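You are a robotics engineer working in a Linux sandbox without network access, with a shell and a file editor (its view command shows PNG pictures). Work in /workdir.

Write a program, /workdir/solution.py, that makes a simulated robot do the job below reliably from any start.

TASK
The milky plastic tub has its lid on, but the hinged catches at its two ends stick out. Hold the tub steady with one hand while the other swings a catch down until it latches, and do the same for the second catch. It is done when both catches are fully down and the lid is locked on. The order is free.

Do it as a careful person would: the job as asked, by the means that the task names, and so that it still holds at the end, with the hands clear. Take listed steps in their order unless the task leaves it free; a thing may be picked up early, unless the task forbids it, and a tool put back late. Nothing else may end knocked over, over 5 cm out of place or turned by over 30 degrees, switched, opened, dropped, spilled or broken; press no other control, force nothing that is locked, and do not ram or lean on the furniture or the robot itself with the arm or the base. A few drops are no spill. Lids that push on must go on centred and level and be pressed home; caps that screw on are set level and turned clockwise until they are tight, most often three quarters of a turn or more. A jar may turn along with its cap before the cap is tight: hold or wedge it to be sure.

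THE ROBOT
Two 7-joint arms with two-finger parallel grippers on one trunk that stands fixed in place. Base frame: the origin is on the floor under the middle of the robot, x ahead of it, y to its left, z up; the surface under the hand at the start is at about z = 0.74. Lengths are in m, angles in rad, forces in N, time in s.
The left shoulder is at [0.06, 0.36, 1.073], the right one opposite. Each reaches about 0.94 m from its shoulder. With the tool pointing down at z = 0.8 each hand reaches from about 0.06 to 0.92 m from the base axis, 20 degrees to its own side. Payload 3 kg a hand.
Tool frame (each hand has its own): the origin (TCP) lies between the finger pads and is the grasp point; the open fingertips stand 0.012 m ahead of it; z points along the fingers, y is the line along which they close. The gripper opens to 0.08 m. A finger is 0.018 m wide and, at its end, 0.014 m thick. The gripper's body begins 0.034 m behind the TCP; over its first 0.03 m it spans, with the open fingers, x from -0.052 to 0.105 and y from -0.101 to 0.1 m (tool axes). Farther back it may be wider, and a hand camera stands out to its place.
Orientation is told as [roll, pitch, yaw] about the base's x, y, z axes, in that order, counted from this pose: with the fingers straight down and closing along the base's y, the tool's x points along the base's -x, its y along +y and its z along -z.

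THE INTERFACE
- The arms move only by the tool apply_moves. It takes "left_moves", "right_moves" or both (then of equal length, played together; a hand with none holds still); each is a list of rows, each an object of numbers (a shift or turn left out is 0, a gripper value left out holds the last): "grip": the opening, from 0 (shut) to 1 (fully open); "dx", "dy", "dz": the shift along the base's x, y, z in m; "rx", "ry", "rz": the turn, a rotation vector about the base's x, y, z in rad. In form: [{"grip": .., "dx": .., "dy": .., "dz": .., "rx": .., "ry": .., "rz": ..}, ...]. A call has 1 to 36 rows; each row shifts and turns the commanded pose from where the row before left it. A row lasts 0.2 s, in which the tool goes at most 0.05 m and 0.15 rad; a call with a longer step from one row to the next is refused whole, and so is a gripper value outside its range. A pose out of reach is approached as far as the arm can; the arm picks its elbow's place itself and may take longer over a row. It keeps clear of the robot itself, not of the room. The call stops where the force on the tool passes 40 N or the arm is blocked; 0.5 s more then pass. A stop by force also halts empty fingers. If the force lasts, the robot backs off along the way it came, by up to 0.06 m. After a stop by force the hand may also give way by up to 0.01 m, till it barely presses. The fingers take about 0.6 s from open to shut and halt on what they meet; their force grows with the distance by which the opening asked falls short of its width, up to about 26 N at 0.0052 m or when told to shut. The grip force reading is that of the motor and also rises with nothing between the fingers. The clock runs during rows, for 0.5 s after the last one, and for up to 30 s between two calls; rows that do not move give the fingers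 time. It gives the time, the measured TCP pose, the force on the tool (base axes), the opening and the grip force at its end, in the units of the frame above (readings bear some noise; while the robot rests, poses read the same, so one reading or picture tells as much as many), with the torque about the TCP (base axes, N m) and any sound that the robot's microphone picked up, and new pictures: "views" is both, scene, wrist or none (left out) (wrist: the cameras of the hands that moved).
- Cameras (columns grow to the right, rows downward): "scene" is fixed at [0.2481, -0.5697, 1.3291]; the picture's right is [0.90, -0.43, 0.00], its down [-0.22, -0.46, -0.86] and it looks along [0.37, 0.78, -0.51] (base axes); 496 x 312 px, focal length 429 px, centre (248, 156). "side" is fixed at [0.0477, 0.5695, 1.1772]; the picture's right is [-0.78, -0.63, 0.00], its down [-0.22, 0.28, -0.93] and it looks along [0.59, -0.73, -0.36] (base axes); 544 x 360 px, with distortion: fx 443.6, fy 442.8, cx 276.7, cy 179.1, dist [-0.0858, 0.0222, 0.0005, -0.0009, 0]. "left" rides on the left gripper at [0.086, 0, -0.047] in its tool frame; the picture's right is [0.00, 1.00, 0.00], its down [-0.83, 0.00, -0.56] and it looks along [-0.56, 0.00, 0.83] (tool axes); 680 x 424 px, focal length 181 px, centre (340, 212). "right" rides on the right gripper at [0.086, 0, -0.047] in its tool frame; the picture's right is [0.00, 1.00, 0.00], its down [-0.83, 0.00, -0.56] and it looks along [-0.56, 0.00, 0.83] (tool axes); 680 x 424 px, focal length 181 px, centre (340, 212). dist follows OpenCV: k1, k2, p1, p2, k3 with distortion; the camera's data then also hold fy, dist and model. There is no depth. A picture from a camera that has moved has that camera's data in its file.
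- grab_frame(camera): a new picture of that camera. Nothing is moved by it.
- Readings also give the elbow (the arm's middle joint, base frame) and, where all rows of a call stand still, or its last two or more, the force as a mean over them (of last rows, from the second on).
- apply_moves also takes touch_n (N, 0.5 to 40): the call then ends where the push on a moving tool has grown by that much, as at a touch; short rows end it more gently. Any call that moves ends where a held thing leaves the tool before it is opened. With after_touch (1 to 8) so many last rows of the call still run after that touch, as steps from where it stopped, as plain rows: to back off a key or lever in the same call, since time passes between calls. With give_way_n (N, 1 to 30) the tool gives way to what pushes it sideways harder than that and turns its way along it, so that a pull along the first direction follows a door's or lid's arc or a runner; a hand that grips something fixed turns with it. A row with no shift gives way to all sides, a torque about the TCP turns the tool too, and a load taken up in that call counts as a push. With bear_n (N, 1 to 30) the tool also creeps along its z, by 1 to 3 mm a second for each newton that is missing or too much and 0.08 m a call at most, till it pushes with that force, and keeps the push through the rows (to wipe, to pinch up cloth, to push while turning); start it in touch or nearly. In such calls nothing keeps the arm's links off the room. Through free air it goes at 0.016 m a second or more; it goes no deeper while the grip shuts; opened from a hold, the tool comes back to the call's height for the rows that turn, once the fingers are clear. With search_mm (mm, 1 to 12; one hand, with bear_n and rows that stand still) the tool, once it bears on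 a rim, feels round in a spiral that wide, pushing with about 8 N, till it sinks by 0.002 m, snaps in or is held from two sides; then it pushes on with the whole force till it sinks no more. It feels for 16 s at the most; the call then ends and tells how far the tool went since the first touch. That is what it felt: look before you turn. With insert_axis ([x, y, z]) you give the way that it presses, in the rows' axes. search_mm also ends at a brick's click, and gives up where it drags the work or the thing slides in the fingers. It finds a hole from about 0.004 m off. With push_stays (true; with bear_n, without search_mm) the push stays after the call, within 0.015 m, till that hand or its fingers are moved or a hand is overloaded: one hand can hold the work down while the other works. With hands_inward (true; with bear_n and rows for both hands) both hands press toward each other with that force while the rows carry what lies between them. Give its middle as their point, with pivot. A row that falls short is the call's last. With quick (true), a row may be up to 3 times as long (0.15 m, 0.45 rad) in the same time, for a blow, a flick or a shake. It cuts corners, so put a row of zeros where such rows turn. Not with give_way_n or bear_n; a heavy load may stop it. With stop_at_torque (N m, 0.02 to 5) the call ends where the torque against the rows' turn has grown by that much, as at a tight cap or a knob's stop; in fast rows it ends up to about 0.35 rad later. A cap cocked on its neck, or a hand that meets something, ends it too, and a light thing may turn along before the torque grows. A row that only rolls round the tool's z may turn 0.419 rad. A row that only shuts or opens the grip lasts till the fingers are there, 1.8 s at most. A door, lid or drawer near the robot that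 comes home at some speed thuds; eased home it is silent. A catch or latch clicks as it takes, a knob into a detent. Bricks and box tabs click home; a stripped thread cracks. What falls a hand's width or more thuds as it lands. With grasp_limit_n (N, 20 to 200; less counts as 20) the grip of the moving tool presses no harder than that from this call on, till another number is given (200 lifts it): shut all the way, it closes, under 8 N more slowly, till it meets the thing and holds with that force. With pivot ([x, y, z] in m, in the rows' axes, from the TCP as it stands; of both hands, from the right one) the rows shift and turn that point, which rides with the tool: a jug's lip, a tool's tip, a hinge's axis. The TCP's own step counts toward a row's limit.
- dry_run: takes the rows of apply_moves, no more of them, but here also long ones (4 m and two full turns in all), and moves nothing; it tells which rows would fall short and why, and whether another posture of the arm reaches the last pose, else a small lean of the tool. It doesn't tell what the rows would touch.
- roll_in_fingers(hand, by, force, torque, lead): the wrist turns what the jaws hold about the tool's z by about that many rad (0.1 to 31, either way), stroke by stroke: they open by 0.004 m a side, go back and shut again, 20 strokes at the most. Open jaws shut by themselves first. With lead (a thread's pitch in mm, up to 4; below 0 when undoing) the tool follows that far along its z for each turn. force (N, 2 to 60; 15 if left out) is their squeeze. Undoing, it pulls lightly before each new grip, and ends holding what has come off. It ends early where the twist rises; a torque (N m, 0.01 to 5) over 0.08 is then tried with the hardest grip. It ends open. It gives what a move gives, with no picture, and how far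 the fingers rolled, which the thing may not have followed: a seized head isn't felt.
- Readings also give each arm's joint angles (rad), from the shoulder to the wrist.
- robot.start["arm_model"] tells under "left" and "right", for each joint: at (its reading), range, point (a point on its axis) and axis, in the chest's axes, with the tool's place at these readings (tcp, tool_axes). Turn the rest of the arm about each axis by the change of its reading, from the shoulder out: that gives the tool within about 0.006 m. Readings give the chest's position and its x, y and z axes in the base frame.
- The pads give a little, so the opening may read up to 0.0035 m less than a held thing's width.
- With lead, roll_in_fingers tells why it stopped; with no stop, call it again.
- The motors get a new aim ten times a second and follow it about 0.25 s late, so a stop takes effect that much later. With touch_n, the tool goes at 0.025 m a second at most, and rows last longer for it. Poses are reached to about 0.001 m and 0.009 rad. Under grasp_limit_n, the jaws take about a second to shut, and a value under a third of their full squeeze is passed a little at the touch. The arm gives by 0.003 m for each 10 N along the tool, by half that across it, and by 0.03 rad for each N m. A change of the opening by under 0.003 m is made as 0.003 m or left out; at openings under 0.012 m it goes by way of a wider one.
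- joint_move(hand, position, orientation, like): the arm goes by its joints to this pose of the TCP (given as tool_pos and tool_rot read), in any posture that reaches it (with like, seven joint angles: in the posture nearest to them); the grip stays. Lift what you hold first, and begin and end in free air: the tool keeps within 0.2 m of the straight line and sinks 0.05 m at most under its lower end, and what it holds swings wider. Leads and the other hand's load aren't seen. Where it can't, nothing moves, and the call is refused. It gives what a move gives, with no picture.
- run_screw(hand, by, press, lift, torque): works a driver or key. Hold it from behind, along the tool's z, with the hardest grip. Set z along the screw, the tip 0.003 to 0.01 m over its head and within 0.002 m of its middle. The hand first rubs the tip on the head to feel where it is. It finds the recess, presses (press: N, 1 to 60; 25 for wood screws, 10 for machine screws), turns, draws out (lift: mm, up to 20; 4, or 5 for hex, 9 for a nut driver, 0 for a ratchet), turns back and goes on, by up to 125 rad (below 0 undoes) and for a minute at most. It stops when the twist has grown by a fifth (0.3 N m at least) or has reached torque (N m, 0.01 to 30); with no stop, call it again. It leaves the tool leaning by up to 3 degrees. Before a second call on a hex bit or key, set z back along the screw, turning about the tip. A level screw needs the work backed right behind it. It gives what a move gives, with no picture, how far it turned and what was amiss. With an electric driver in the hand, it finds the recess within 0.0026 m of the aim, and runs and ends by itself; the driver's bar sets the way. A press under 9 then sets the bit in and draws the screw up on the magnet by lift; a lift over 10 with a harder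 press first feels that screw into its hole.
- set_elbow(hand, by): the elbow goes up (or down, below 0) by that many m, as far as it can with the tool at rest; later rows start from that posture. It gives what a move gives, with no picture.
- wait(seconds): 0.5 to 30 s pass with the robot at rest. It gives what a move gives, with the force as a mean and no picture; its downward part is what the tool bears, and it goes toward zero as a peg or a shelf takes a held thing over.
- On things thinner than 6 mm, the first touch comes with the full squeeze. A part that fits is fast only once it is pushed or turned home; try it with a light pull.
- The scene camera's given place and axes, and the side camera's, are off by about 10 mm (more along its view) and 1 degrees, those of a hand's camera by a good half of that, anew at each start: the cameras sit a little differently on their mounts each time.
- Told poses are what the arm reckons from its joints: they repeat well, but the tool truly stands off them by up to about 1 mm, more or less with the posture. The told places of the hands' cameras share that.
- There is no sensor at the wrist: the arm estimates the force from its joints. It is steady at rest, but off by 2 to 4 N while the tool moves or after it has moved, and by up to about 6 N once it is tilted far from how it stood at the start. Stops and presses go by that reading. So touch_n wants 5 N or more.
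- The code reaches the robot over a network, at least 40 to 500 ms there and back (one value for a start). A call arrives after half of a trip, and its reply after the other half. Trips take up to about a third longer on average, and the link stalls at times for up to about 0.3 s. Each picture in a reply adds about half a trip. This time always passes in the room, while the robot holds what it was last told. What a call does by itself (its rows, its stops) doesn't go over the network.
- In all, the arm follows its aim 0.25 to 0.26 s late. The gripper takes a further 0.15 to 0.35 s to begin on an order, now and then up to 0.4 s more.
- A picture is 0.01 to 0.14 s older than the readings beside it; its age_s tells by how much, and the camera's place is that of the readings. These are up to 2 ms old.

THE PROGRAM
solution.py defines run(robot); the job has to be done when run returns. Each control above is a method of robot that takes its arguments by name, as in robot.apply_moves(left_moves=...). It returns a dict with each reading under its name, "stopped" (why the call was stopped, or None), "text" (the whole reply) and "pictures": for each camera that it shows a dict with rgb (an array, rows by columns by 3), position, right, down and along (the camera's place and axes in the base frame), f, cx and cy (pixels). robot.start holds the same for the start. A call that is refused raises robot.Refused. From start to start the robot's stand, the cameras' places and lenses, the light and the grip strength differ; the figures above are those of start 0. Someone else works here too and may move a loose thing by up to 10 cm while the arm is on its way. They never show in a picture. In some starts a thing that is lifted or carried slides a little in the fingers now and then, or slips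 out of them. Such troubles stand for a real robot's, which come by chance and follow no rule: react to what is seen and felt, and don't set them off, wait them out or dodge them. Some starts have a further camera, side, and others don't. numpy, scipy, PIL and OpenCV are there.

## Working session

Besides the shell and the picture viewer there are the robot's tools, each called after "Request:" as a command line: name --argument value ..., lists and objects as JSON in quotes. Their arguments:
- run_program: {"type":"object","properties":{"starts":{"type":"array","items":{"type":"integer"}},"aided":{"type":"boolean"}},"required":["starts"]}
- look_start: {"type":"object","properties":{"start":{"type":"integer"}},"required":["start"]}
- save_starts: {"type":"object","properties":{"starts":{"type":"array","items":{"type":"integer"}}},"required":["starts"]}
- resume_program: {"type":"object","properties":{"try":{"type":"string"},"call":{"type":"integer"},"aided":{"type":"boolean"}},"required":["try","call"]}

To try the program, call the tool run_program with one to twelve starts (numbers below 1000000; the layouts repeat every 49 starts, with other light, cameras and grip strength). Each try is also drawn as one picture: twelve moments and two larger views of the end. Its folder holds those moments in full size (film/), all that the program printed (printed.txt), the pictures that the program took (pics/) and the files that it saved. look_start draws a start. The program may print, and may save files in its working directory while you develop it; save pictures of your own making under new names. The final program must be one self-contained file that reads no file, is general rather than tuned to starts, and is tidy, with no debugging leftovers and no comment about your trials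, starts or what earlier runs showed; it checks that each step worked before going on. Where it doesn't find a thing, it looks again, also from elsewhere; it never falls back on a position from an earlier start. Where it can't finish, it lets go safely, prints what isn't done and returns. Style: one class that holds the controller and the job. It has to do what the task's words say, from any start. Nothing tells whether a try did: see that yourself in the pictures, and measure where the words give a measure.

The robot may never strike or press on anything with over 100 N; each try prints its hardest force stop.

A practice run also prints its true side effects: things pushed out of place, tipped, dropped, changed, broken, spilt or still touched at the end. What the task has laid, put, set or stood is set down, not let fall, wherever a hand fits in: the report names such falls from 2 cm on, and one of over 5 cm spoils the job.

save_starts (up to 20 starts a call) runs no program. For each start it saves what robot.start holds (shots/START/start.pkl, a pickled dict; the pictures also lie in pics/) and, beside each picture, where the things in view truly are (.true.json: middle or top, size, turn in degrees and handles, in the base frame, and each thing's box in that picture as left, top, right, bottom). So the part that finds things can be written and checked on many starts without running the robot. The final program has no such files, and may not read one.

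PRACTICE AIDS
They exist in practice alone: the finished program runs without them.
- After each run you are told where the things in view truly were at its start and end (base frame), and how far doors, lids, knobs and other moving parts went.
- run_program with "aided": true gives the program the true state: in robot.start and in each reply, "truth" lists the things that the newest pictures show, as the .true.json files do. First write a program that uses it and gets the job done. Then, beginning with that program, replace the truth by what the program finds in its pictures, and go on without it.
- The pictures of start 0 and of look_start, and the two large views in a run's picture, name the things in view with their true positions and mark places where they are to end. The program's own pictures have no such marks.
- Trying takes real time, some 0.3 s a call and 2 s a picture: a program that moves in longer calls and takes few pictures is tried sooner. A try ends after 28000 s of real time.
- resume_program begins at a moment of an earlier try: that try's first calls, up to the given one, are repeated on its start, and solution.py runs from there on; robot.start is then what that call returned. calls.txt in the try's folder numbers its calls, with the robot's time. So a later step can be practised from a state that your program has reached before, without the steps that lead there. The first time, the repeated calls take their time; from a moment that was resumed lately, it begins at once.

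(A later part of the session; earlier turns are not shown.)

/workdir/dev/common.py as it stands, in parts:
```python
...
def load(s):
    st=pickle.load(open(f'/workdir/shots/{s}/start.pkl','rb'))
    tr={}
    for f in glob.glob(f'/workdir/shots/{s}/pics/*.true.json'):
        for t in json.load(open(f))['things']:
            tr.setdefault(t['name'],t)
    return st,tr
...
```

View /workdir/runs/003_start0/film.png

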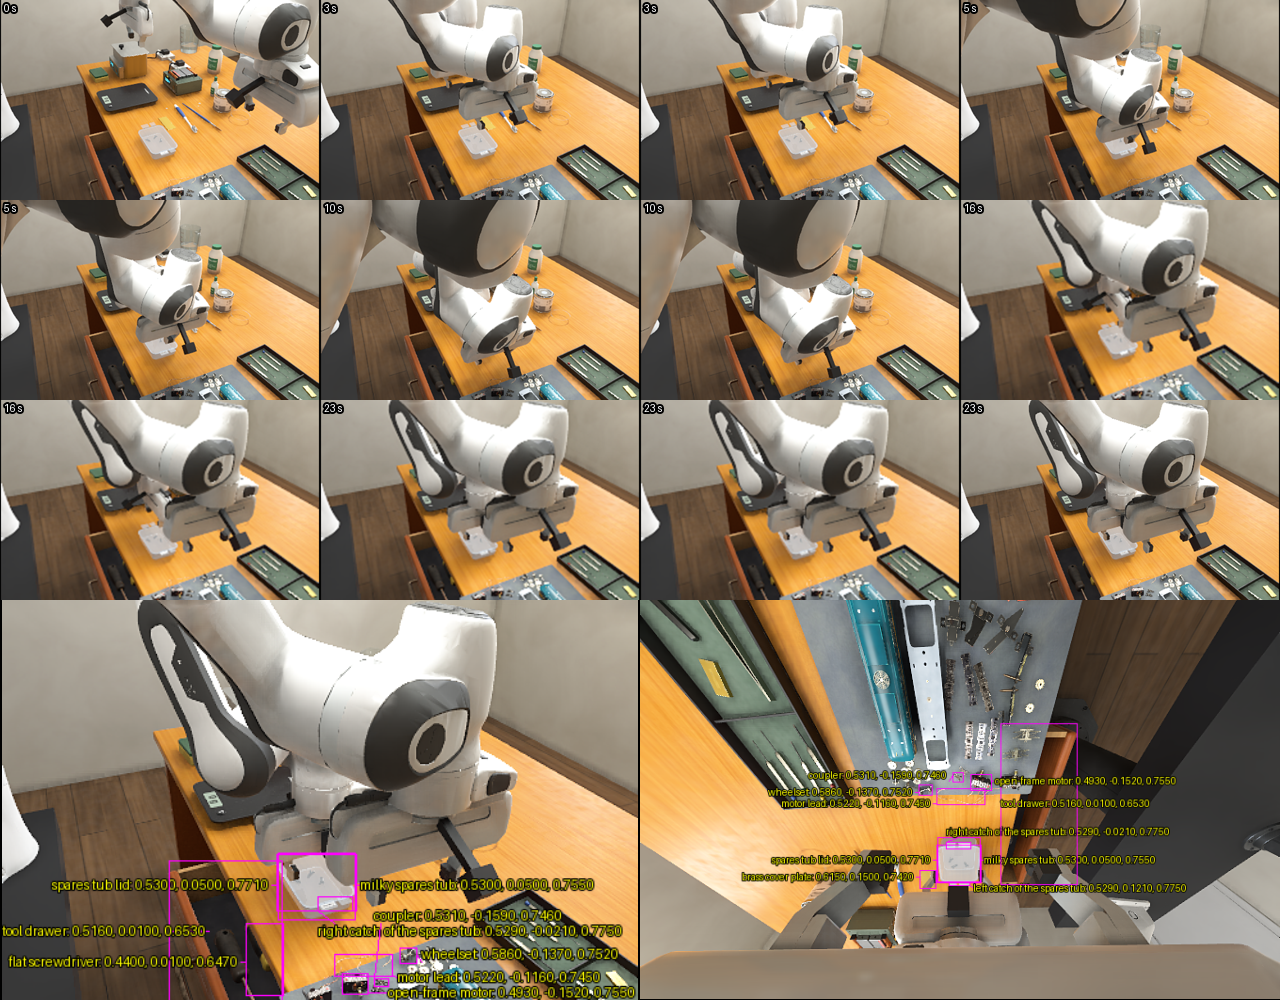

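```bash
cd /workdir; cat > dev/grid.py <<'E'
import sys,cv2,numpy as np,os
out=sys.argv[1]; nc=int(sys.argv[2]); sc=float(sys.argv[3]); ims=[]
for f in sys.argv[4:]:
    im=cv2.imread(f); im=cv2.resize(im,(int(680*sc),int(424*sc)),interpolation=cv2.INTER_CUBIC if sc>1 else cv2.INTER_AREA)
    cv2.putText(im,'/'.join(f.split('/')[-3::2]),(5,16),0,0.5,(0,255,255),1); ims.append(im)
while len(ims)%nc: ims.append(ims[0]*0)
cv2.imwrite(out,np.vstack([np.hstack(ims[i:i+nc]) for i in range(0,len(ims),nc)]))
E
P=runs/003_start0/pics; python3 dev/grid.py v/g.png 2 1.4 $P/001_left.png $P/002_left.png $P/019_left.png $P/019_right.png $P/021_left.png $P/023_left.png $P/024_left.png $P/025_left.png; python3 -c "
import pickle
l=pickle.load(open('runs/003_start0/log.pkl','rb'))
print(l[0].keys())
for t in l[0]['truth']:
    if 'tub' in t['name']: print(t)
"
```

```text
dict_keys(['stopped', 'text', 'clock', 'left_tool_pos', 'left_tool_rot', 'left_force', 'left_ft_torque', 'left_finger_gap', 'left_grasp_force', 'left_joint angles', 'left_elbow', 'right_tool_pos', 'right_tool_rot', 'right_force', 'right_ft_torque', 'right_finger_gap', 'right_grasp_force', 'right_joint angles', 'right_elbow', "left joints allow a turn about the tool's z of", "right joints allow a turn about the tool's z of", 'chest position', 'chest axes', 'truth', 'pictures'])
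{'name': 'milky spares tub', 'centre': [0.53, 0.05, 0.755], 'size': [0.129, 0.084, 0.03], 'yaw': -90.0, 'tilt': 0, 'foot_top_z': [0.74, 0.77]}
{'name': 'right catch of the spares tub', 'centre': [0.529, -0.021, 0.775], 'handles': [[0.53, -0.028, 0.776]], 'moves': 'turns', 'axis': [-1.0, 0.0, 0.0], 'pivot': [0.53, -0.013, 0.772], 'now': 90.0, 'shut_open': [0.0, 90.0]}
{'name': 'left catch of the spares tub', 'centre': [0.529, 0.121, 0.775], 'handles': [[0.53, 0.127, 0.776]], 'moves': 'turns', 'axis': [1.0, 0.0, 0.0], 'pivot': [0.53, 0.113, 0.772], 'now': 90.0, 'shut_open': [0.0, 90.0]}
{'name': 'spares tub lid', 'centre': [0.53, 0.05, 0.771], 'size': [0.131, 0.091, 0.002], 'yaw': -90.0, 'tilt': 0, 'foot_top_z': [0.77, 0.772]}
```

View /workdir/v/g.png

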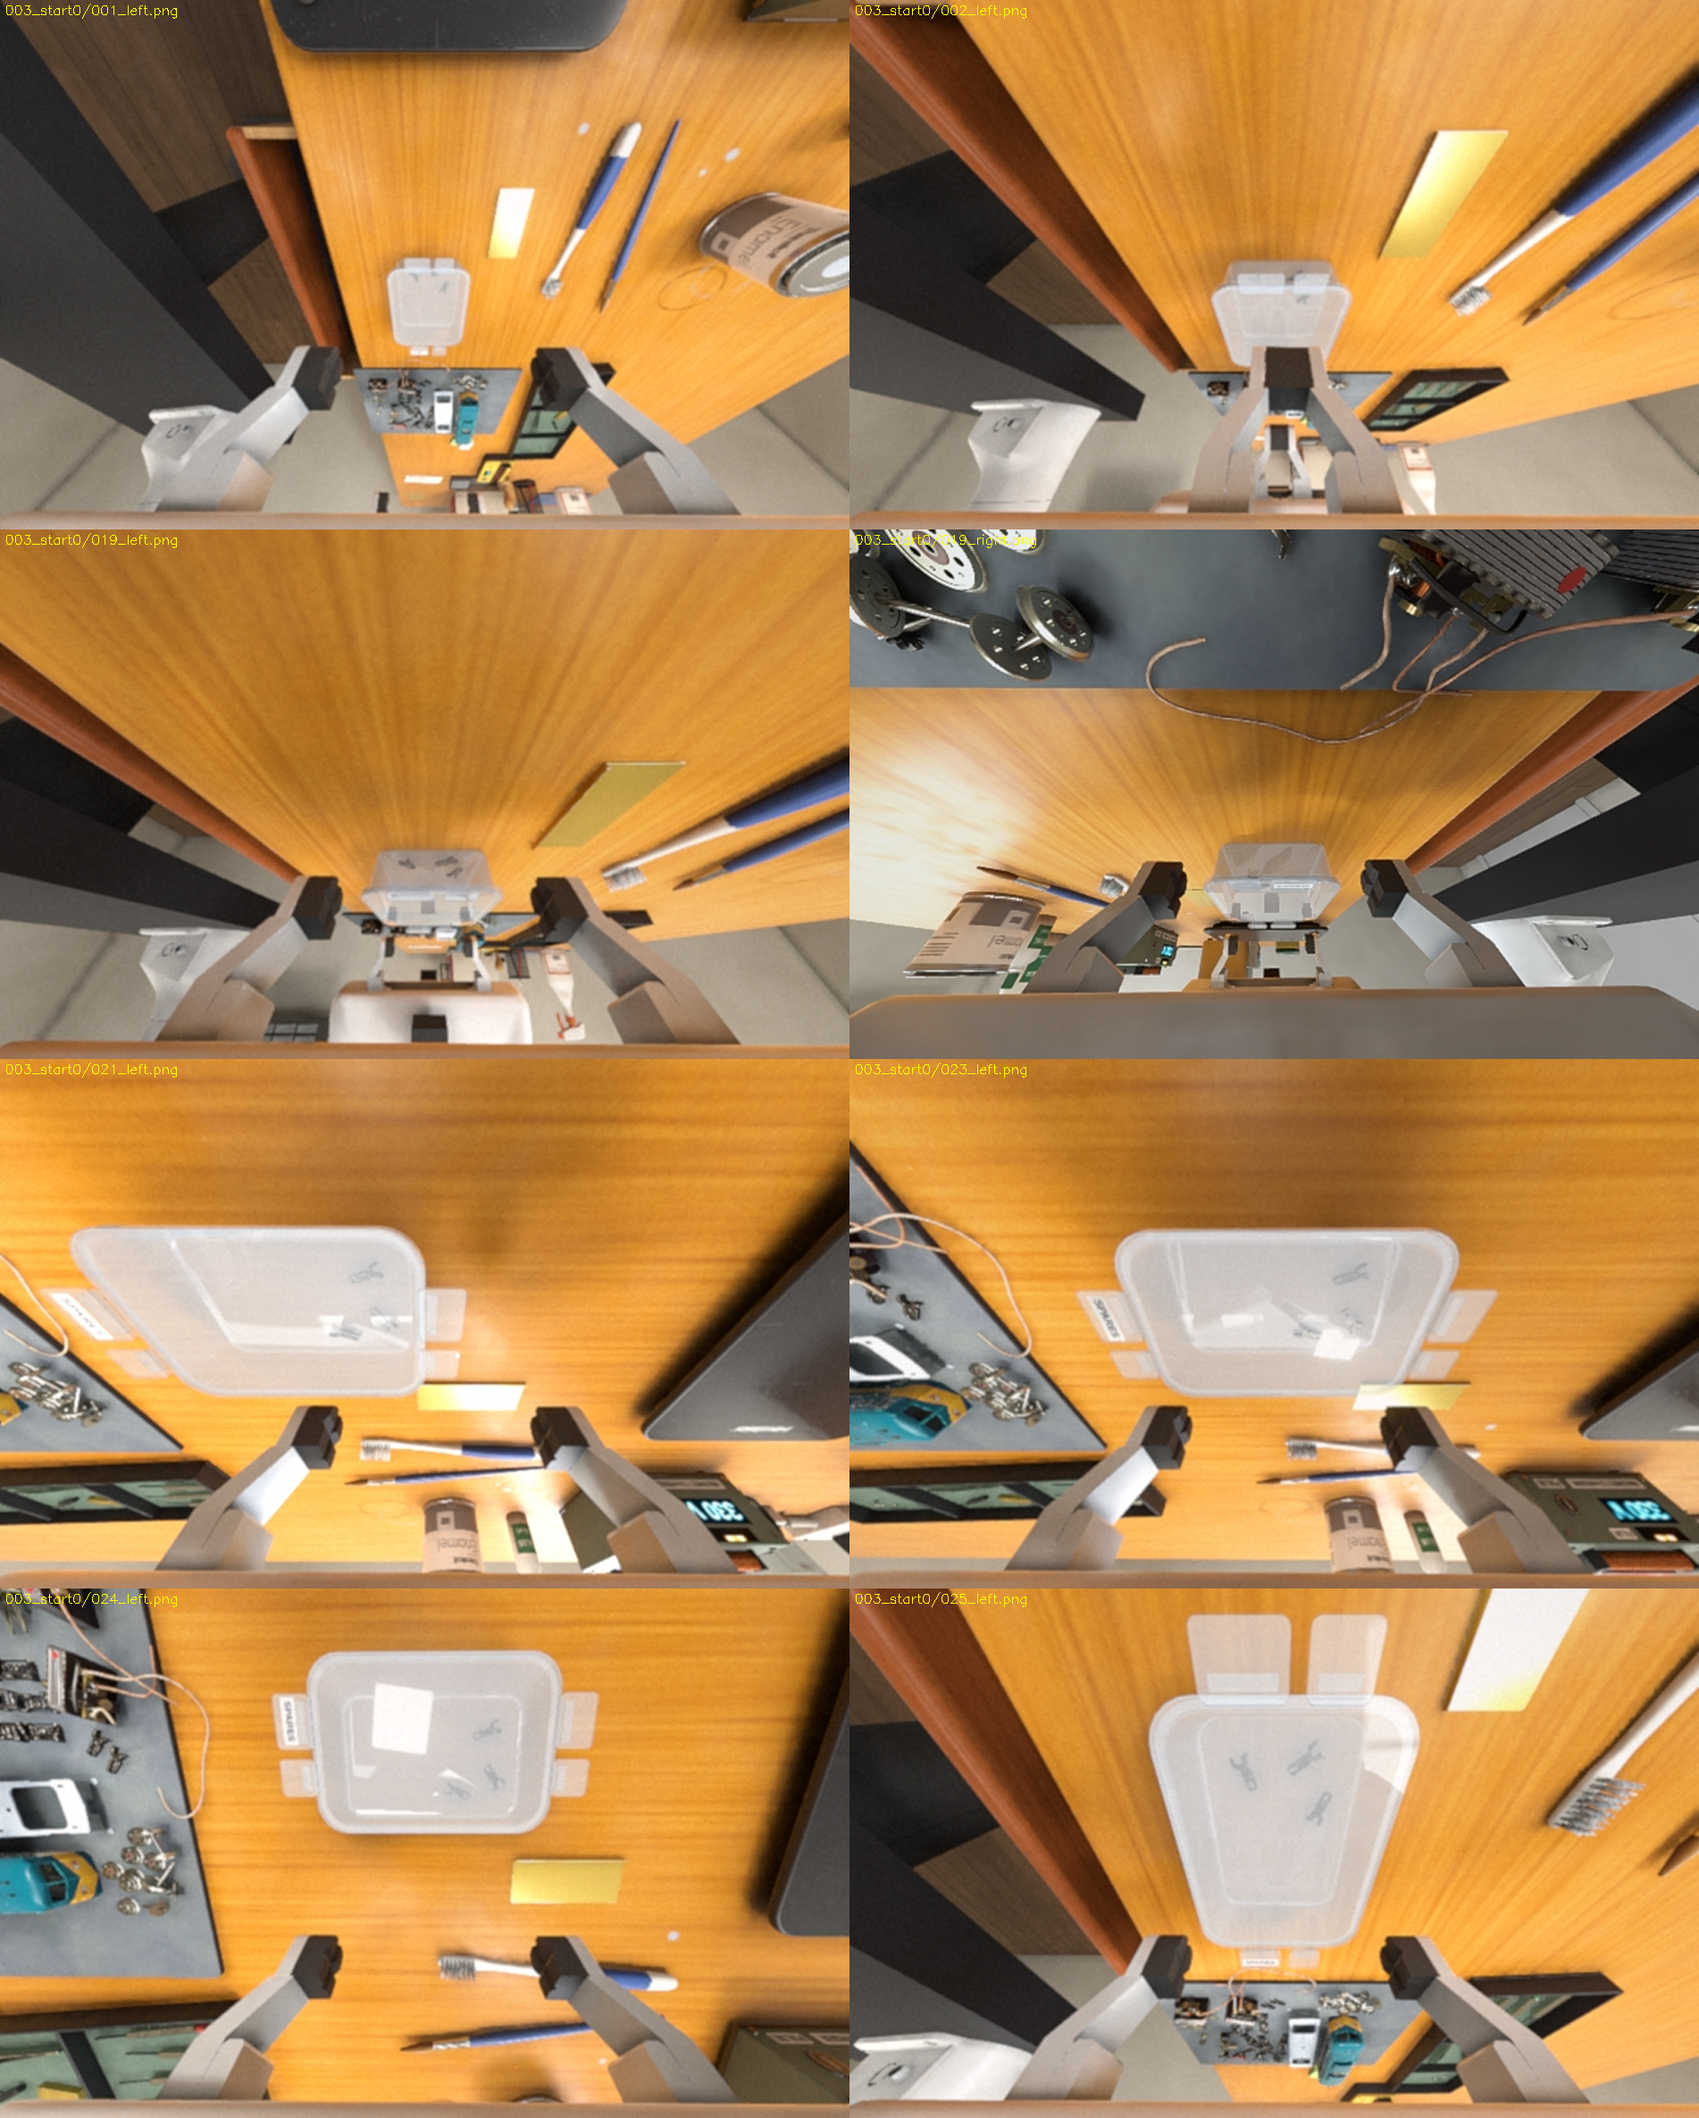

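```bash
cd /workdir; cat > dev/base.py <<'E'
import numpy as np, pickle
from scipy.spatial.transform import Rotation as Rot
R0=np.diag([-1.,1,-1])
def ori(rpy): return Rot.from_euler('xyz',rpy).as_matrix()@R0
def tool(yaw,tilt):
    return Rot.from_euler('z',yaw).as_matrix()@Rot.from_euler('y',-tilt).as_matrix()@R0
class C:
    def __init__(s,robot):
        s.r=robot; s.last=robot.start; s.log=[]
    def pose(s,h): return np.array(s.last[h+'_tool_pos']),ori(s.last[h+'_tool_rot'])
    def rows(s,goals,step=0.03,turn=0.12,n=1):
        d={}
        for h,(p,R,g) in goals.items():
            p0,Ra=s.pose(h); dp=np.array(p)-p0; rv=Rot.from_matrix(R@Ra.T).as_rotvec(); d[h]=(dp,rv,g)
            n=max(n,int(np.ceil(np.linalg.norm(dp)/step)),int(np.ceil(np.linalg.norm(rv)/turn)))
        out={}
        for h,(dp,rv,g) in d.items():
            row=dict(zip(('dx','dy','dz','rx','ry','rz'),map(float,np.r_[dp,rv]/n)))
            if g is not None: row['grip']=g
            out[h+'_moves']=[dict(row) for _ in range(n)]
        return out
    def call(s,tag,**kw):
        r=s.last=s.r.apply_moves(**kw)
        s.log.append(r)
        known=('stopped','text','clock','truth','pictures','chest position','chest axes')
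        ex={k:v for k,v in r.items() if k not in known and not k.startswith(('left_','right_','left joints','right joints'))}
        tr={t['name'][:5]:(t.get('now'),t['centre']) if 'catch' not in t['name'] else t['now'] for t in r.get('truth',[]) if 'tub' in t['name']}
        print(tag,r['clock'],'L',r['left_tool_pos'],r['left_force'],'R',r['right_tool_pos'],r['right_force'],r['stopped'],ex,tr)
        for l in r['text'].split('\n'):
            if not l.startswith(('left_','right_','left joints','right joints','chest','clock')): print('    >',l)
        return r
    def go(s,goals,step=0.03,**kw):
        return s.call('go',**s.rows(goals,step),**kw)
E
cat dev/base.py - > solution.py <<'E'
def run(robot):
    c=C(robot)
    tub=[t for t in robot.start['truth'] if t['name']=='milky spares tub'][0]
    X,Y,_=tub['centre']
    h=np.pi/2
    RL=tool(-h,0.12); RR=tool(h,0.12)
    def tcp(R,edge): return np.array(edge)-R@np.array([-0.009,0,0.012])
    c.go({'left':([X,Y+0.08,0.86],RL,0.5),'right':([X,Y-0.10,0.86],RR,0)})
    c.go({'left':([X,Y+0.03,0.79],RL,0.5),'right':(tcp(RR,[X,Y-0.074,0.79]),RR,0)},views='wrist')
    c.call('bear',left_moves=[{}]*8,bear_n=15,push_stays=True)
    c.call('still',right_moves=[{}]*3)
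    prev=np.array([X,Y-0.074,0.79])
    pts=[[X,Y-0.074,0.779]]
    for ph in np.radians([0,15,30,45,60,75,90]):
        pts.append([X,Y-(0.063+0.011*np.cos(ph)+0.004*np.sin(ph)),0.772-0.011*np.sin(ph)+0.004*np.cos(ph)])
    for k in (1,2,3,4): pts.append([X,Y-0.067+0.001*k,0.761])
    for p in pts:
        d=np.array(p)-prev; prev=np.array(p)
        r=c.call(str(np.round(tcp(RR,p),4)),right_moves=[dict(dx=d[0]/2,dy=d[1]/2,dz=d[2]/2)]*2+[{}]*2,views='wrist')
        if abs(r['right_force'][1])>25: break
    c.call('back',right_moves=[dict(dy=-0.01)]*2+[dict(dz=0.02)]*2,views='wrist')
    c.call('up',left_moves=[dict(dz=0.02)]*3,views='both')
    pickle.dump(c.log,open('log.pkl','wb'))
E
```

```text
(no output)
```

Request:
run_program --starts '[0]' --aided true

```text
start 0: the program ran to its end; ended at 31 s after 18 calls; force stops 0; side effects: none; picture: runs/004_start0/film.png
truly, at the start (base frame, m): milky spares tub middle [0.53, 0.05, 0.755], turned -90.0 degrees; right catch of the spares tub middle [0.529, -0.021, 0.775], turned to 90.0 degrees (shut 0.0, open 90.0); left catch of the spares tub middle [0.529, 0.121, 0.775], turned to 90.0 degrees (shut 0.0, open 90.0); locomotive body shell middle [0.611, -0.29, 0.761], turned -89.0 degrees; plain wheel middle [0.634, -0.179, 0.746], turned -70.0 degrees; plain wheel middle [0.615, -0.169, 0.748], turned -42.0 degrees; geared axle middle [0.634, -0.156, 0.748], turned -5.0 degrees; insulated wheel middle [0.606, -0.183, 0.746], turned -38.0 degrees; plain wheel middle [0.611, -0.169, 0.746], turned -90.0 degrees; wheel on axle middle [0.608, -0.141, 0.749], turned -115.0 degrees; insulated wheel middle [0.617, -0.156, 0.746], turned -31.0 degrees; locomotive floor plate middle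 [0.564, -0.27, 0.75], turned -88.0 degrees; insulated wheel middle [0.595, -0.165, 0.746], turned -80.0 degrees; insulated wheel middle [0.599, -0.151, 0.746], turned -65.0 degrees; wheelset middle [0.586, -0.137, 0.752], turned -71.0 degrees; insulated wheel middle [0.581, -0.157, 0.746], turned -75.0 degrees
truly, at the end (base frame, m): milky spares tub middle [0.531, 0.049, 0.755], turned -90.0 degrees; right catch of the spares tub middle [0.531, -0.017, 0.763], turned to -0.0 degrees (shut 0.0, open 90.0); left catch of the spares tub middle [0.531, 0.12, 0.775], turned to 90.0 degrees (shut 0.0, open 90.0); spares tub lid middle [0.531, 0.049, 0.771], turned -90.0 degrees; spare coupler middle [0.514, 0.084, 0.744], turned -70.0 degrees; spare coupler middle [0.542, 0.09, 0.744], turned -145.0 degrees; spare coupler middle [0.552, 0.066, 0.744], turned 65.0 degrees; motor lead middle [0.522, -0.116, 0.745]; motor lead middle [0.509, -0.139, 0.762]; motor lead middle [0.486, -0.127, 0.749]; motor lead middle [0.478, -0.131, 0.756]; wheelset middle [0.586, -0.137, 0.752], turned -71.0 degrees; open-frame motor middle [0.493, -0.152, 0.755], turned -109.0 degrees; coupler middle [0.531, -0.159, 0.746], turned -43.0 degrees; coupler middle [0.521, -0.168, 0.746], turned -48.0 degrees; insulated wheel middle [0.581, -0.157, 0.746], turned -75.0 degrees
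truly, parts that move: right catch of the spares tub turns from 0 (shut) to 90 (open) degrees: 90 at the start, -0 to 90 on the way, -0 at the end; left catch of the spares tub turns from 0 (shut) to 90 (open) degrees: 90 at the start, 90 to 90 on the way, 90 at the end; tool drawer slides from 0 (shut) to 320 (open) mm: 85 at the start, 85 to 85 on the way, 85 at the end
milky': (None, [0.531, 0.049, 0.755]), 'right': 54.6, 'left ': 90.0, 'spare': (None, [0.531, 0.049, 0.771])}
[ 0.53   -0.034   0.7779] 16.3 L [0.5306, 0.0788, 0.7845] [-4.3, 2.1, 13.7] R [0.5294, -0.033, 0.7777] [-1.0, -2.4, 0.8] None {} {'milky': (None, [0.531, 0.049, 0.755]), 'right': 31.5, 'left ': 90.0, 'spare': (None, [0.531, 0.049, 0.771])}
[ 0.53   -0.0323  0.7753] 17.9 L [0.5307, 0.0788, 0.7844] [-4.8, 2.5, 16.0] R [0.5296, -0.0323, 0.775] [0.1, -1.8, 1.2] None {} {'milky': (None, [0.531, 0.049, 0.755]), 'right': 21.1, 'left ': 90.0, 'spare': (None, [0.531, 0.049, 0.771])}
[ 0.53   -0.0301  0.7732] 19.5 L [0.5307, 0.0788, 0.7844] [-4.8, 2.6, 15.6] R [0.5297, -0.0296, 0.7736] [1.0, -1.2, -1.8] None {'heard': 'click'} {'milky': (None, [0.531, 0.049, 0.755]), 'right': -0.0, 'left ': 90.0, 'spare': (None, [0.531, 0.049, 0.771])}
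    > heard: click
[ 0.53   -0.0274  0.7718] 21.1 L [0.5307, 0.0788, 0.7845] [-4.2, 2.3, 13.8] R [0.53, -0.0288, 0.7712] [-0.2, -4.4, 0.3] None {} {'milky': (None, [0.531, 0.049, 0.755]), 'right': -0.0, 'left ': 90.0, 'spare': (None, [0.531, 0.049, 0.771])}
[ 0.53   -0.0264  0.7718] 22.6 L [0.5308, 0.0789, 0.7844] [-4.3, 4.8, 15.7] R [0.5304, -0.0286, 0.771] [-0.4, -6.7, 1.7] None {} {'milky': (None, [0.531, 0.049, 0.755]), 'right': -0.0, 'left ': 90.0, 'spare': (None, [0.531, 0.049, 0.771])}
[ 0.53   -0.0254  0.7718] 24.3 L [0.5309, 0.0789, 0.7844] [-3.7, 4.4, 13.6] R [0.5304, -0.0286, 0.771] [0.3, -7.8, 1.9] None {} {'milky': (None, [0.531, 0.049, 0.755]), 'right': -0.0, 'left ': 90.0, 'spare': (None, [0.531, 0.049, 0.771])}
[ 0.53   -0.0244  0.7718] 25.8 L [0.531, 0.0791, 0.7844] [-3.5, 5.2, 13.5] R [0.5306, -0.0284, 0.771] [-0.3, -9.3, -0.3] None {} {'milky': (None, [0.531, 0.049, 0.755]), 'right': -0.0, 'left ': 90.0, 'spare': (None, [0.531, 0.049, 0.771])}
[ 0.53   -0.0234  0.7718] 27.4 L [0.5315, 0.0798, 0.7843] [-2.7, 6.6, 14.3] R [0.5307, -0.0279, 0.7709] [0.0, -11.7, 1.7] None {} {'milky': (None, [0.532, 0.05, 0.755]), 'right': -0.0, 'left ': 90.0, 'spare': (None, [0.532, 0.05, 0.771])}
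back 29.1 L [0.5316, 0.0795, 0.7843] [-3.2, 5.9, 14.9] R [0.5296, -0.0431, 0.8119] [-1.3, -0.6, -0.6] None {} {'milky': (None, [0.532, 0.049, 0.755]), 'right': -0.0, 'left ': 90.0, 'spare': (None, [0.532, 0.049, 0.771])}
up 30.5 L [0.5298, 0.0789, 0.837] [-0.2, 1.3, -0.9] R [0.5301, -0.0431, 0.8116] [-0.8, -1.9, -1.3] None {} {'milky': (None, [0.531, 0.049, 0.755]), 'right': -0.0, 'left ': 90.0, 'spare': (None, [0.531, 0.049, 0.771])}
```

```bash
cd /workdir; head -12 runs/004_start0/printed.txt | cut -c1-330; ls runs/004_start0/pics | grep png | tr '\n' ' '; P=runs/004_start0/pics; python3 dev/grid.py v/g.png 2 1.3 $P/002_left.png $P/002_right.png $P/008_right.png $P/012_right.png $P/017_right.png $P/018_left.png
```

```text
go 3.4 L [0.5309, 0.1291, 0.8608] [-0.6, 0.8, 0.5] R [0.5303, -0.0503, 0.8612] [0.4, -1.9, -0.8] None {} {'milky': (None, [0.53, 0.05, 0.755]), 'right': 90.0, 'left ': 90.0, 'spare': (None, [0.53, 0.05, 0.771])}
go 4.8 L [0.5297, 0.0802, 0.7898] [0.4, 0.9, 0.7] R [0.5302, -0.034, 0.7998] [0.2, -1.3, -1.6] None {} {'milky': (None, [0.53, 0.05, 0.755]), 'right': 90.0, 'left ': 90.0, 'spare': (None, [0.53, 0.05, 0.771])}
bear 7.3 L [0.5306, 0.0788, 0.7845] [-4.2, 2.1, 13.8] R [0.5297, -0.0339, 0.8004] [0.1, -1.3, -1.6] None {} {'milky': (None, [0.531, 0.049, 0.755]), 'right': 90.0, 'left ': 90.0, 'spare': (None, [0.531, 0.049, 0.771])}
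still 8.6 L [0.5306, 0.0788, 0.7845] [-4.2, 2.1, 13.7] R [0.5297, -0.0339, 0.8004] [0.0, -1.2, -1.7] None {} {'milky': (None, [0.531, 0.049, 0.755]), 'right': 90.0, 'left ': 90.0, 'spare': (None, [0.531, 0.049, 0.771])}
[ 0.53   -0.0344  0.7898] 10.1 L [0.5306, 0.0788, 0.7844] [-4.9, 2.5, 15.8] R [0.5297, -0.0339, 0.7894] [0.6, -1.5, -1.3] None {} {'milky': (None, [0.531, 0.049, 0.755]), 'right': 90.0, 'left ': 90.0, 'spare': (None, [0.531, 0.049, 0.771])}
[ 0.53   -0.0344  0.7868] 11.6 L [0.5306, 0.0788, 0.7844] [-4.8, 2.4, 15.8] R [0.5296, -0.034, 0.7866] [0.7, -1.0, 0.7] None {} {'milky': (None, [0.531, 0.049, 0.755]), 'right': 83.6, 'left ': 90.0, 'spare': (None, [0.531, 0.049, 0.771])}
[ 0.53   -0.035   0.7839] 13.2 L [0.5306, 0.0788, 0.7844] [-4.9, 2.6, 15.9] R [0.5295, -0.0345, 0.7837] [1.0, -0.5, 0.5] None {} {'milky': (None, [0.531, 0.049, 0.755]), 'right': 66.6, 'left ': 90.0, 'spare': (None, [0.531, 0.049, 0.771])}
[ 0.53   -0.0349  0.7808] 14.8 L [0.5306, 0.0788, 0.7844] [-4.7, 2.6, 15.8] R [0.5293, -0.0345, 0.7814] [0.3, -2.5, 0.3] None {} {'milky': (None, [0.531, 0.049, 0.755]), 'right': 54.6, 'left ': 90.0, 'spare': (None, [0.531, 0.049, 0.771])}
[ 0.53   -0.034   0.7779] 16.3 L [0.5306, 0.0788, 0.7845] [-4.3, 2.1, 13.7] R [0.5294, -0.033, 0.7777] [-1.0, -2.4, 0.8] None {} {'milky': (None, [0.531, 0.049, 0.755]), 'right': 31.5, 'left ': 90.0, 'spare': (None, [0.531, 0.049, 0.771])}
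[ 0.53   -0.0323  0.7753] 17.9 L [0.5307, 0.0788, 0.7844] [-4.8, 2.5, 16.0] R [0.5296, -0.0323, 0.775] [0.1, -1.8, 1.2] None {} {'milky': (None, [0.531, 0.049, 0.755]), 'right': 21.1, 'left ': 90.0, 'spare': (None, [0.531, 0.049, 0.771])}
[ 0.53   -0.0301  0.7732] 19.5 L [0.5307, 0.0788, 0.7844] [-4.8, 2.6, 15.6] R [0.5297, -0.0296, 0.7736] [1.0, -1.2, -1.8] None {'heard': 'click'} {'milky': (None, [0.531, 0.049, 0.755]), 'right': -0.0, 'left ': 90.0, 'spare': (None, [0.531, 0.049, 0.771])}
    > heard: click
000_left.png 000_right.png 000_scene.png 000_side.png 002_left.png 002_right.png 006_right.png 007_right.png 008_right.png 010_right.png 011_right.png 012_right.png 013_right.png 015_right.png 016_right.png 017_right.png 018_right.png 020_right.png 021_right.png 022_left.png 022_scene.png [ WARN:0@0.082] global loadsave.cpp:275 findDecoder imread_('runs/004_start0/pics/018_left.png'): can't open/read file: check file path/integrity
Traceback (most recent call last):
  File "/workdir/dev/grid.py", line 4, in <module>
    im=cv2.imread(f); im=cv2.resize(im,(int(680*sc),int(424*sc)),interpolation=cv2.INTER_CUBIC if sc>1 else cv2.INTER_AREA)
                         ~~~~~~~~~~^^^^^^^^^^^^^^^^^^^^^^^^^^^^^^^^^^^^^^^^^^^^^^^^^^^^^^^^^^^^^^^^^^^^^^^^^^^^^^^^^^^^^^^^
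cv2.error: OpenCV(4.12.0) /io/opencv/modules/imgproc/src/resize.cpp:4208: error: (-215:Assertion failed) !ssize.empty() in function 'resize'
```

View /workdir/v/g.png

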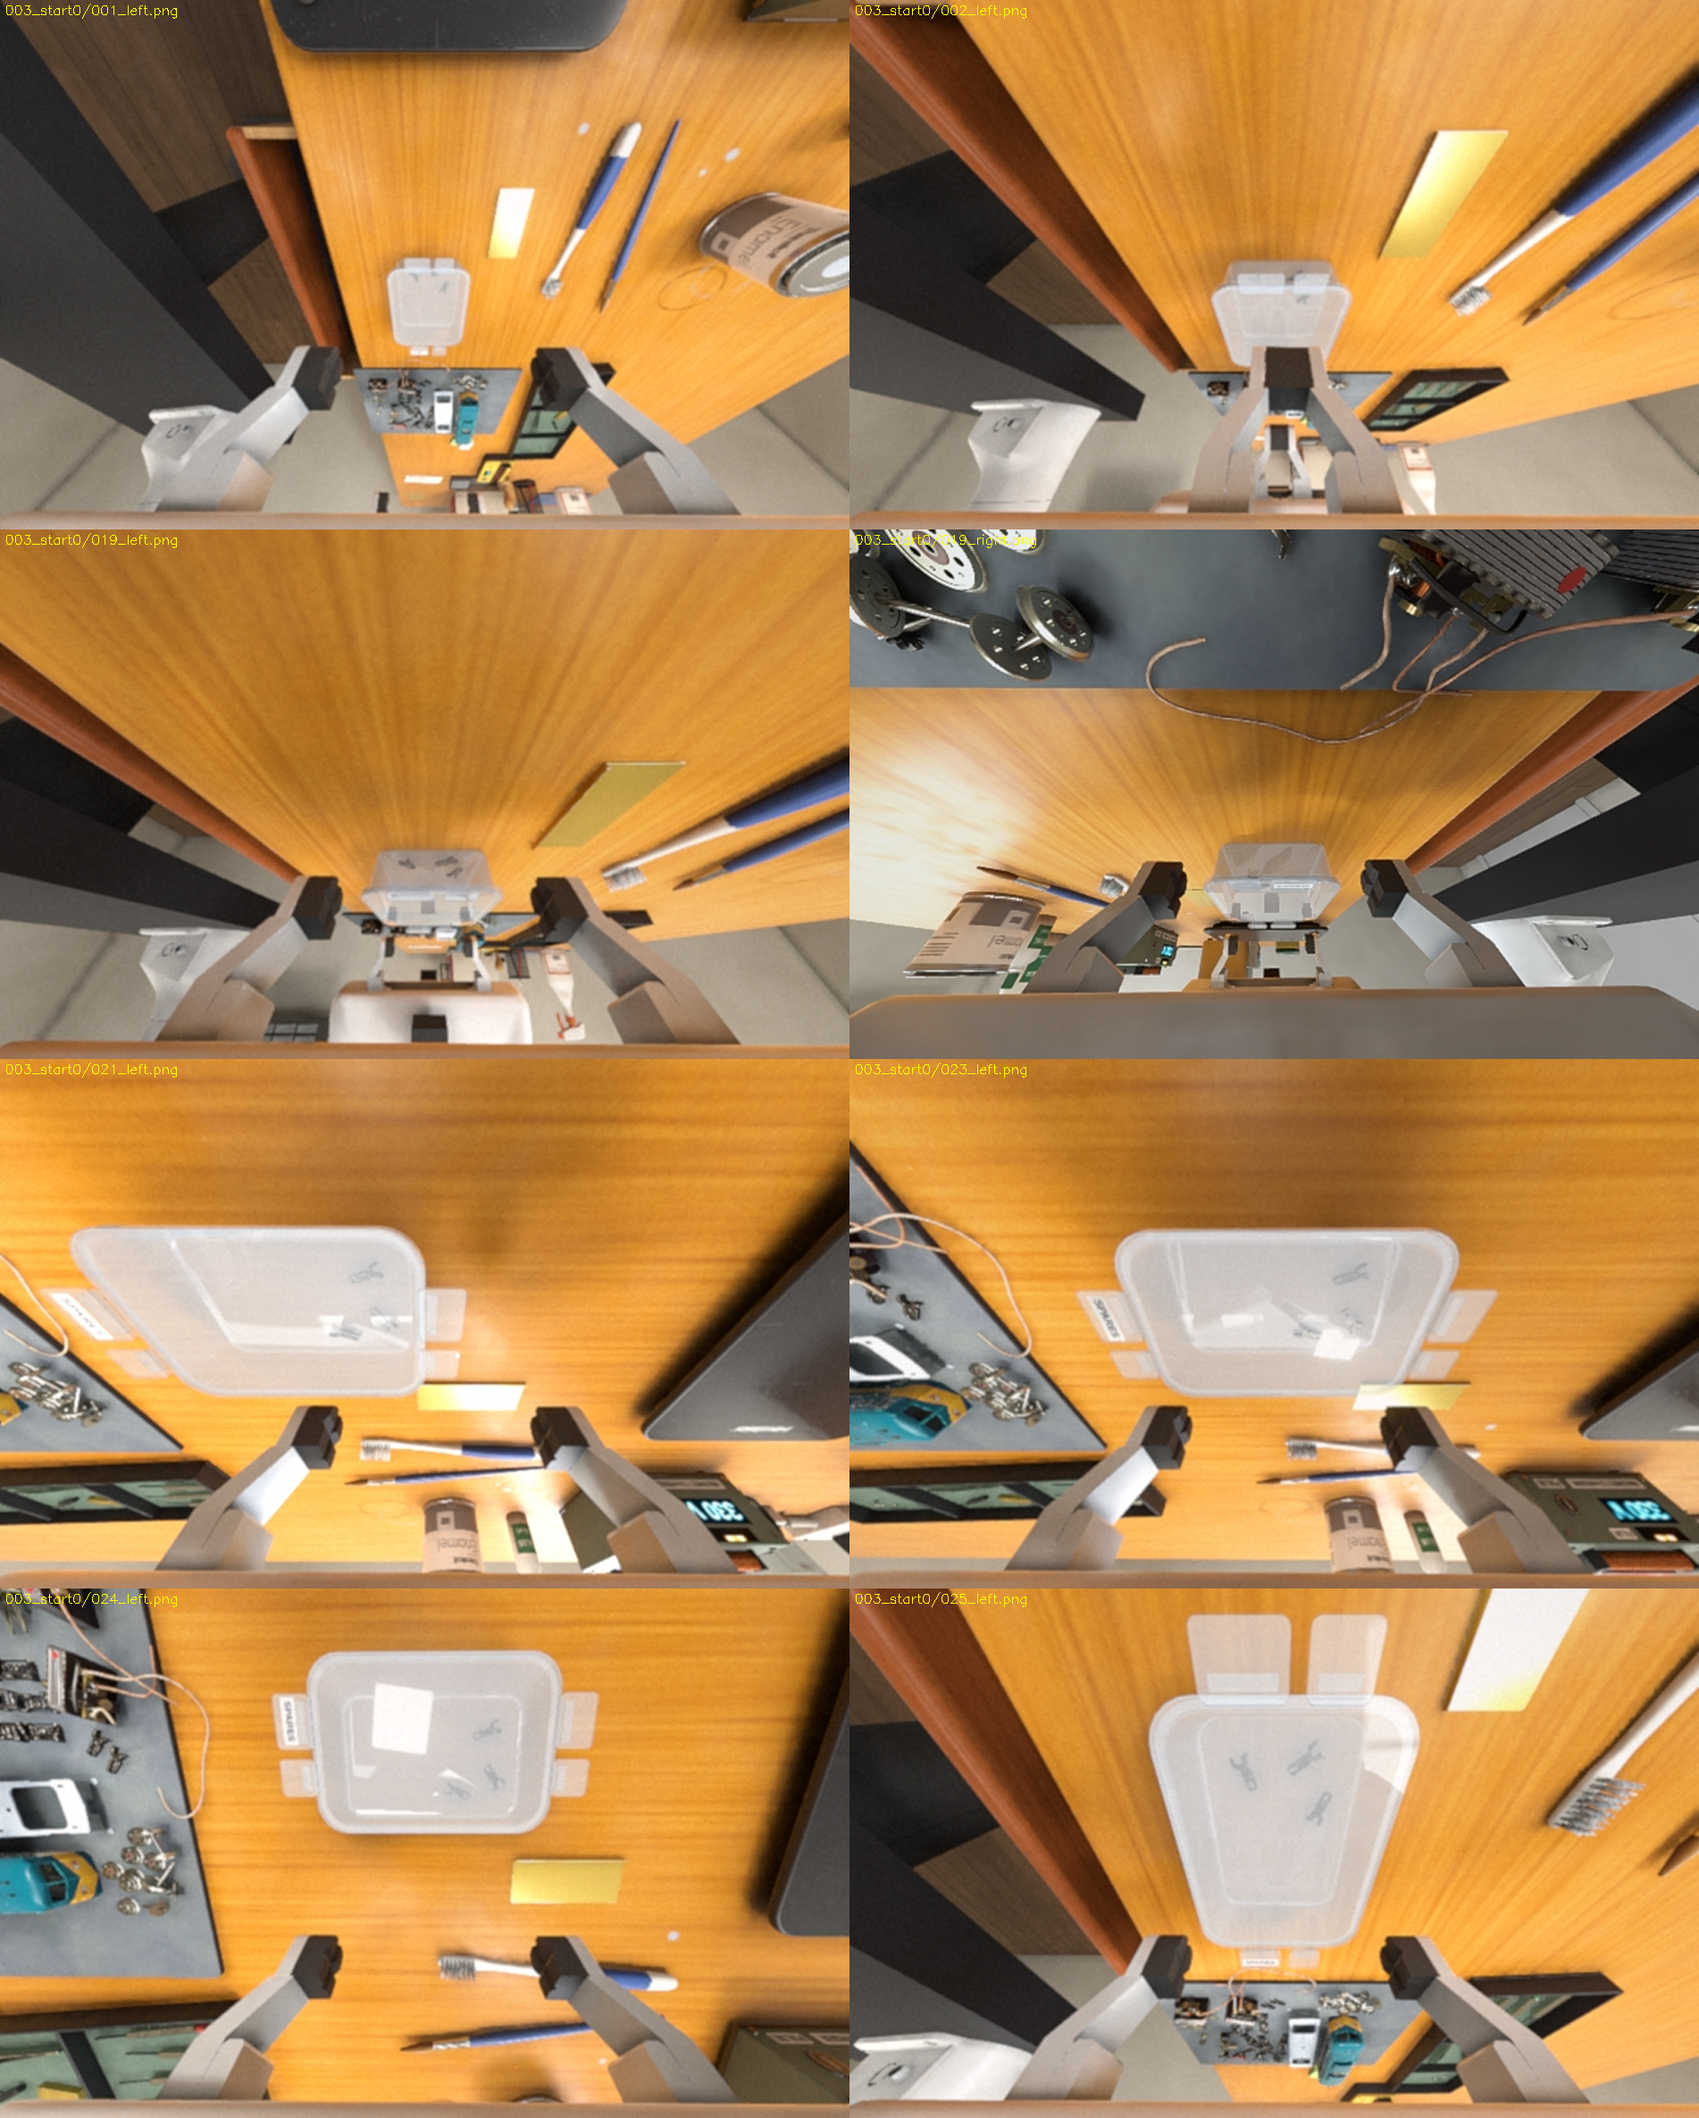

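```bash
cd /workdir; P=runs/004_start0/pics; python3 dev/grid.py v/g.png 2 1.1 $P/002_left.png $P/002_right.png $P/015_right.png $P/022_left.png
```

```text
(no output)
```

View /workdir/v/g.png

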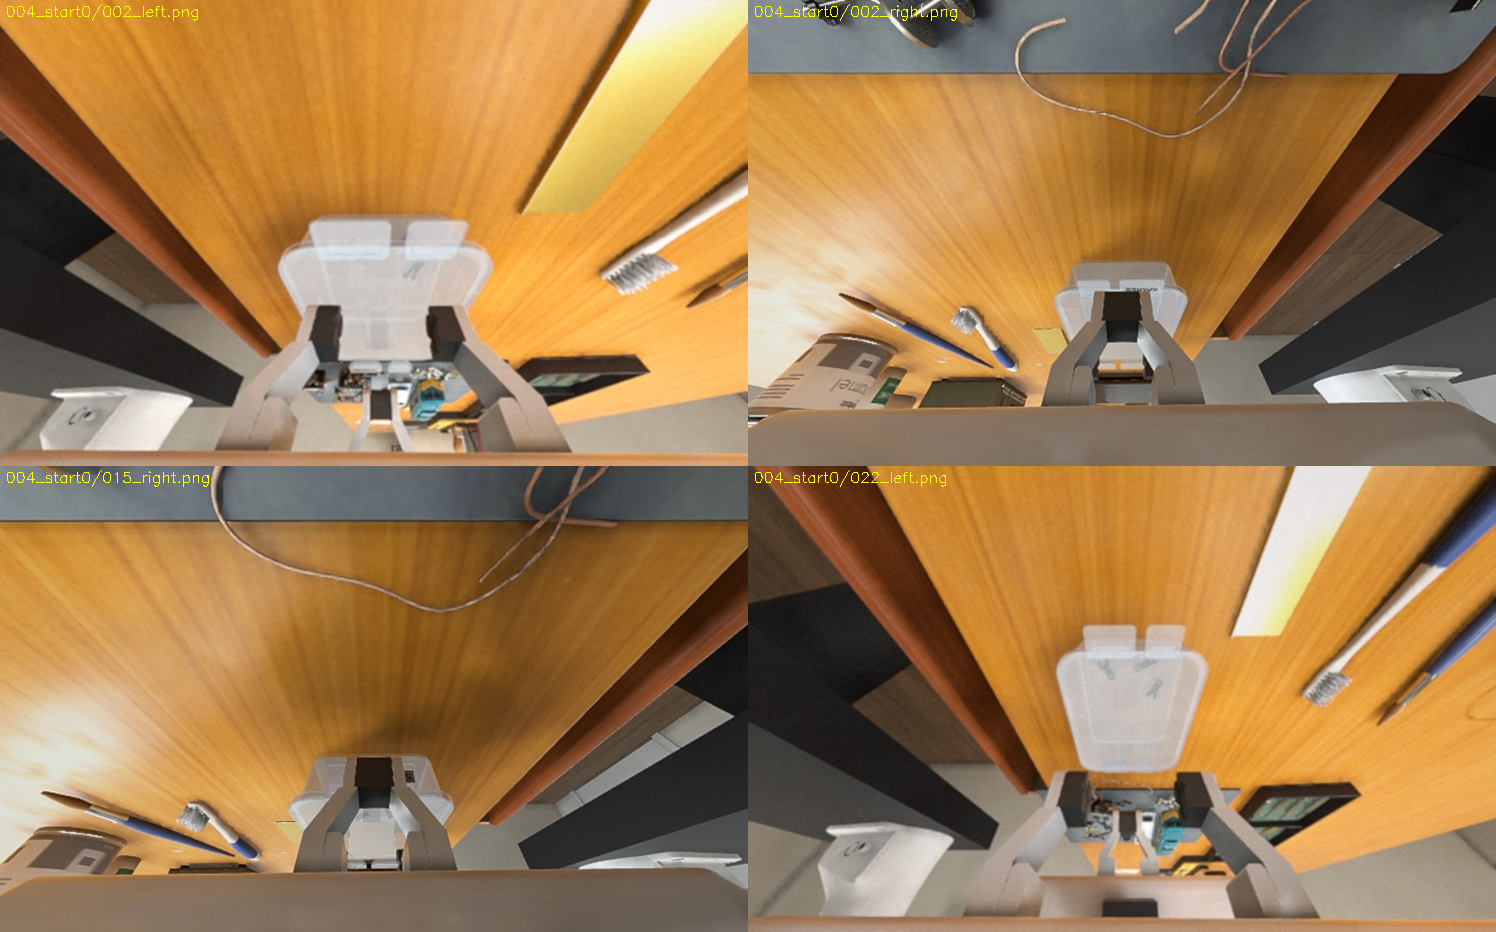

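```bash
cd /workdir; df -h . | tail -1; cat dev/base.py - > solution.py <<'E'
import cv2
def run(robot):
    c=C(robot); h=np.pi/2
    S={'left':1,'right':-1}
    shots=[]
    T={}
    def note(tag,r):
        for t in r.get('truth',[]):
            if t['name']=='milky spares tub':
                T['c']=np.array(t['centre'][:2]); T['yaw']=(np.radians(t['yaw'])+np.pi)%np.pi-np.pi/2
        pics={k:{**p,'rgb':cv2.imencode('.png',p['rgb'])[1]} for k,p in r.get('pictures',{}).items()}
        shots.append({**r,'pictures':pics,'tag':tag})
    note('start',robot.start)
    def at(hand,r,z,v=0):
        a=T['yaw']; u=np.array([-np.sin(a),np.cos(a)]); w=np.array([np.cos(a),np.sin(a)])
        return np.r_[T['c']+u*r*S[hand]+w*v,z]
    def R(hand,tilt=0): return tool(T['yaw']-S[hand]*h,tilt)
    def tcp(R,edge): return np.array(edge)-R@np.array([-0.009,0,0.012])
    def look(tag,goals,step=0.03):
        rows=c.rows(goals,step)
        for k in rows: rows[k]+= [{}]
        note(tag,c.call(tag,**rows,views='wrist'))
    look('A',{k:(at(k,0.125,0.90,0.06),tool(T['yaw'],0),1) for k in S})
    look('B',{k:(at(k,0.06,0.93),R(k),1) for k in S})
    for work,hold in (('right','left'),('left','right')):
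        look('over_'+work,{work:(at(work,-0.015,0.86),R(work),1),hold:(at(hold,0.13,0.90),R(hold),1)})
        look('over_'+hold,{hold:(at(hold,-0.015,0.86),R(hold),1),work:(at(work,0.13,0.90),R(work),1)})
        look('ready',{hold:(at(hold,0.03,0.825),R(hold),0.5),work:(at(work,0.09,0.85),R(work,0.12),1)})
        c.go({hold:(at(hold,0.03,0.789),R(hold),0.5)},step=0.01,touch_n=8)
        c.call('bear',**{hold+'_moves':[{}]*8},bear_n=15,push_stays=True)
        r=robot.grab_frame(camera=hold); note('holding',{**c.last,**r})
        look('held',{work:(at(work,0.085,0.84),R(work,0.12),1)})
        Rw=R(work,0.12)
        c.go({work:(tcp(Rw,at(work,0.074,0.785)),Rw,0)},step=0.01)
        prev=c.pose(work)[0]; rows=[]
        pts=[(0.074,0.781),(0.074,0.777),(0.074,0.773),(0.074,0.769),(0.0735,0.765),(0.072,0.762),(0.070,0.761),(0.068,0.761),(0.0665,0.761),(0.0655,0.761)]
        for r_,z in pts:
            p=tcp(Rw,at(work,r_,z)); d=p-prev; prev=p
            rows.append(dict(dx=d[0],dy=d[1],dz=d[2]))
        c.call('swing',**{work+'_moves':rows+[{}]*2},touch_n=14)
        c.go({work:(tcp(Rw,at(work,0.08,0.763)),Rw,0)},step=0.01)
        look('after',{work:(at(work,0.085,0.84),Rw,1)})
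        c.go({hold:(at(hold,0.03,0.84),R(hold),None)},step=0.015)
    look('over_left',{'left':(at('left',-0.015,0.86),R('left'),1),'right':(at('right',0.13,0.90),R('right'),1)})
    look('over_right',{'right':(at('right',-0.015,0.86),R('right'),1),'left':(at('left',0.13,0.90),R('left'),1)})
    look('B',{k:(at(k,0.06,0.93),R(k),1) for k in S})
    pickle.dump(shots,open('shots.pkl','wb'))
E
```

```text
/dev/vda        252G  1.6G   80G   2% /
```

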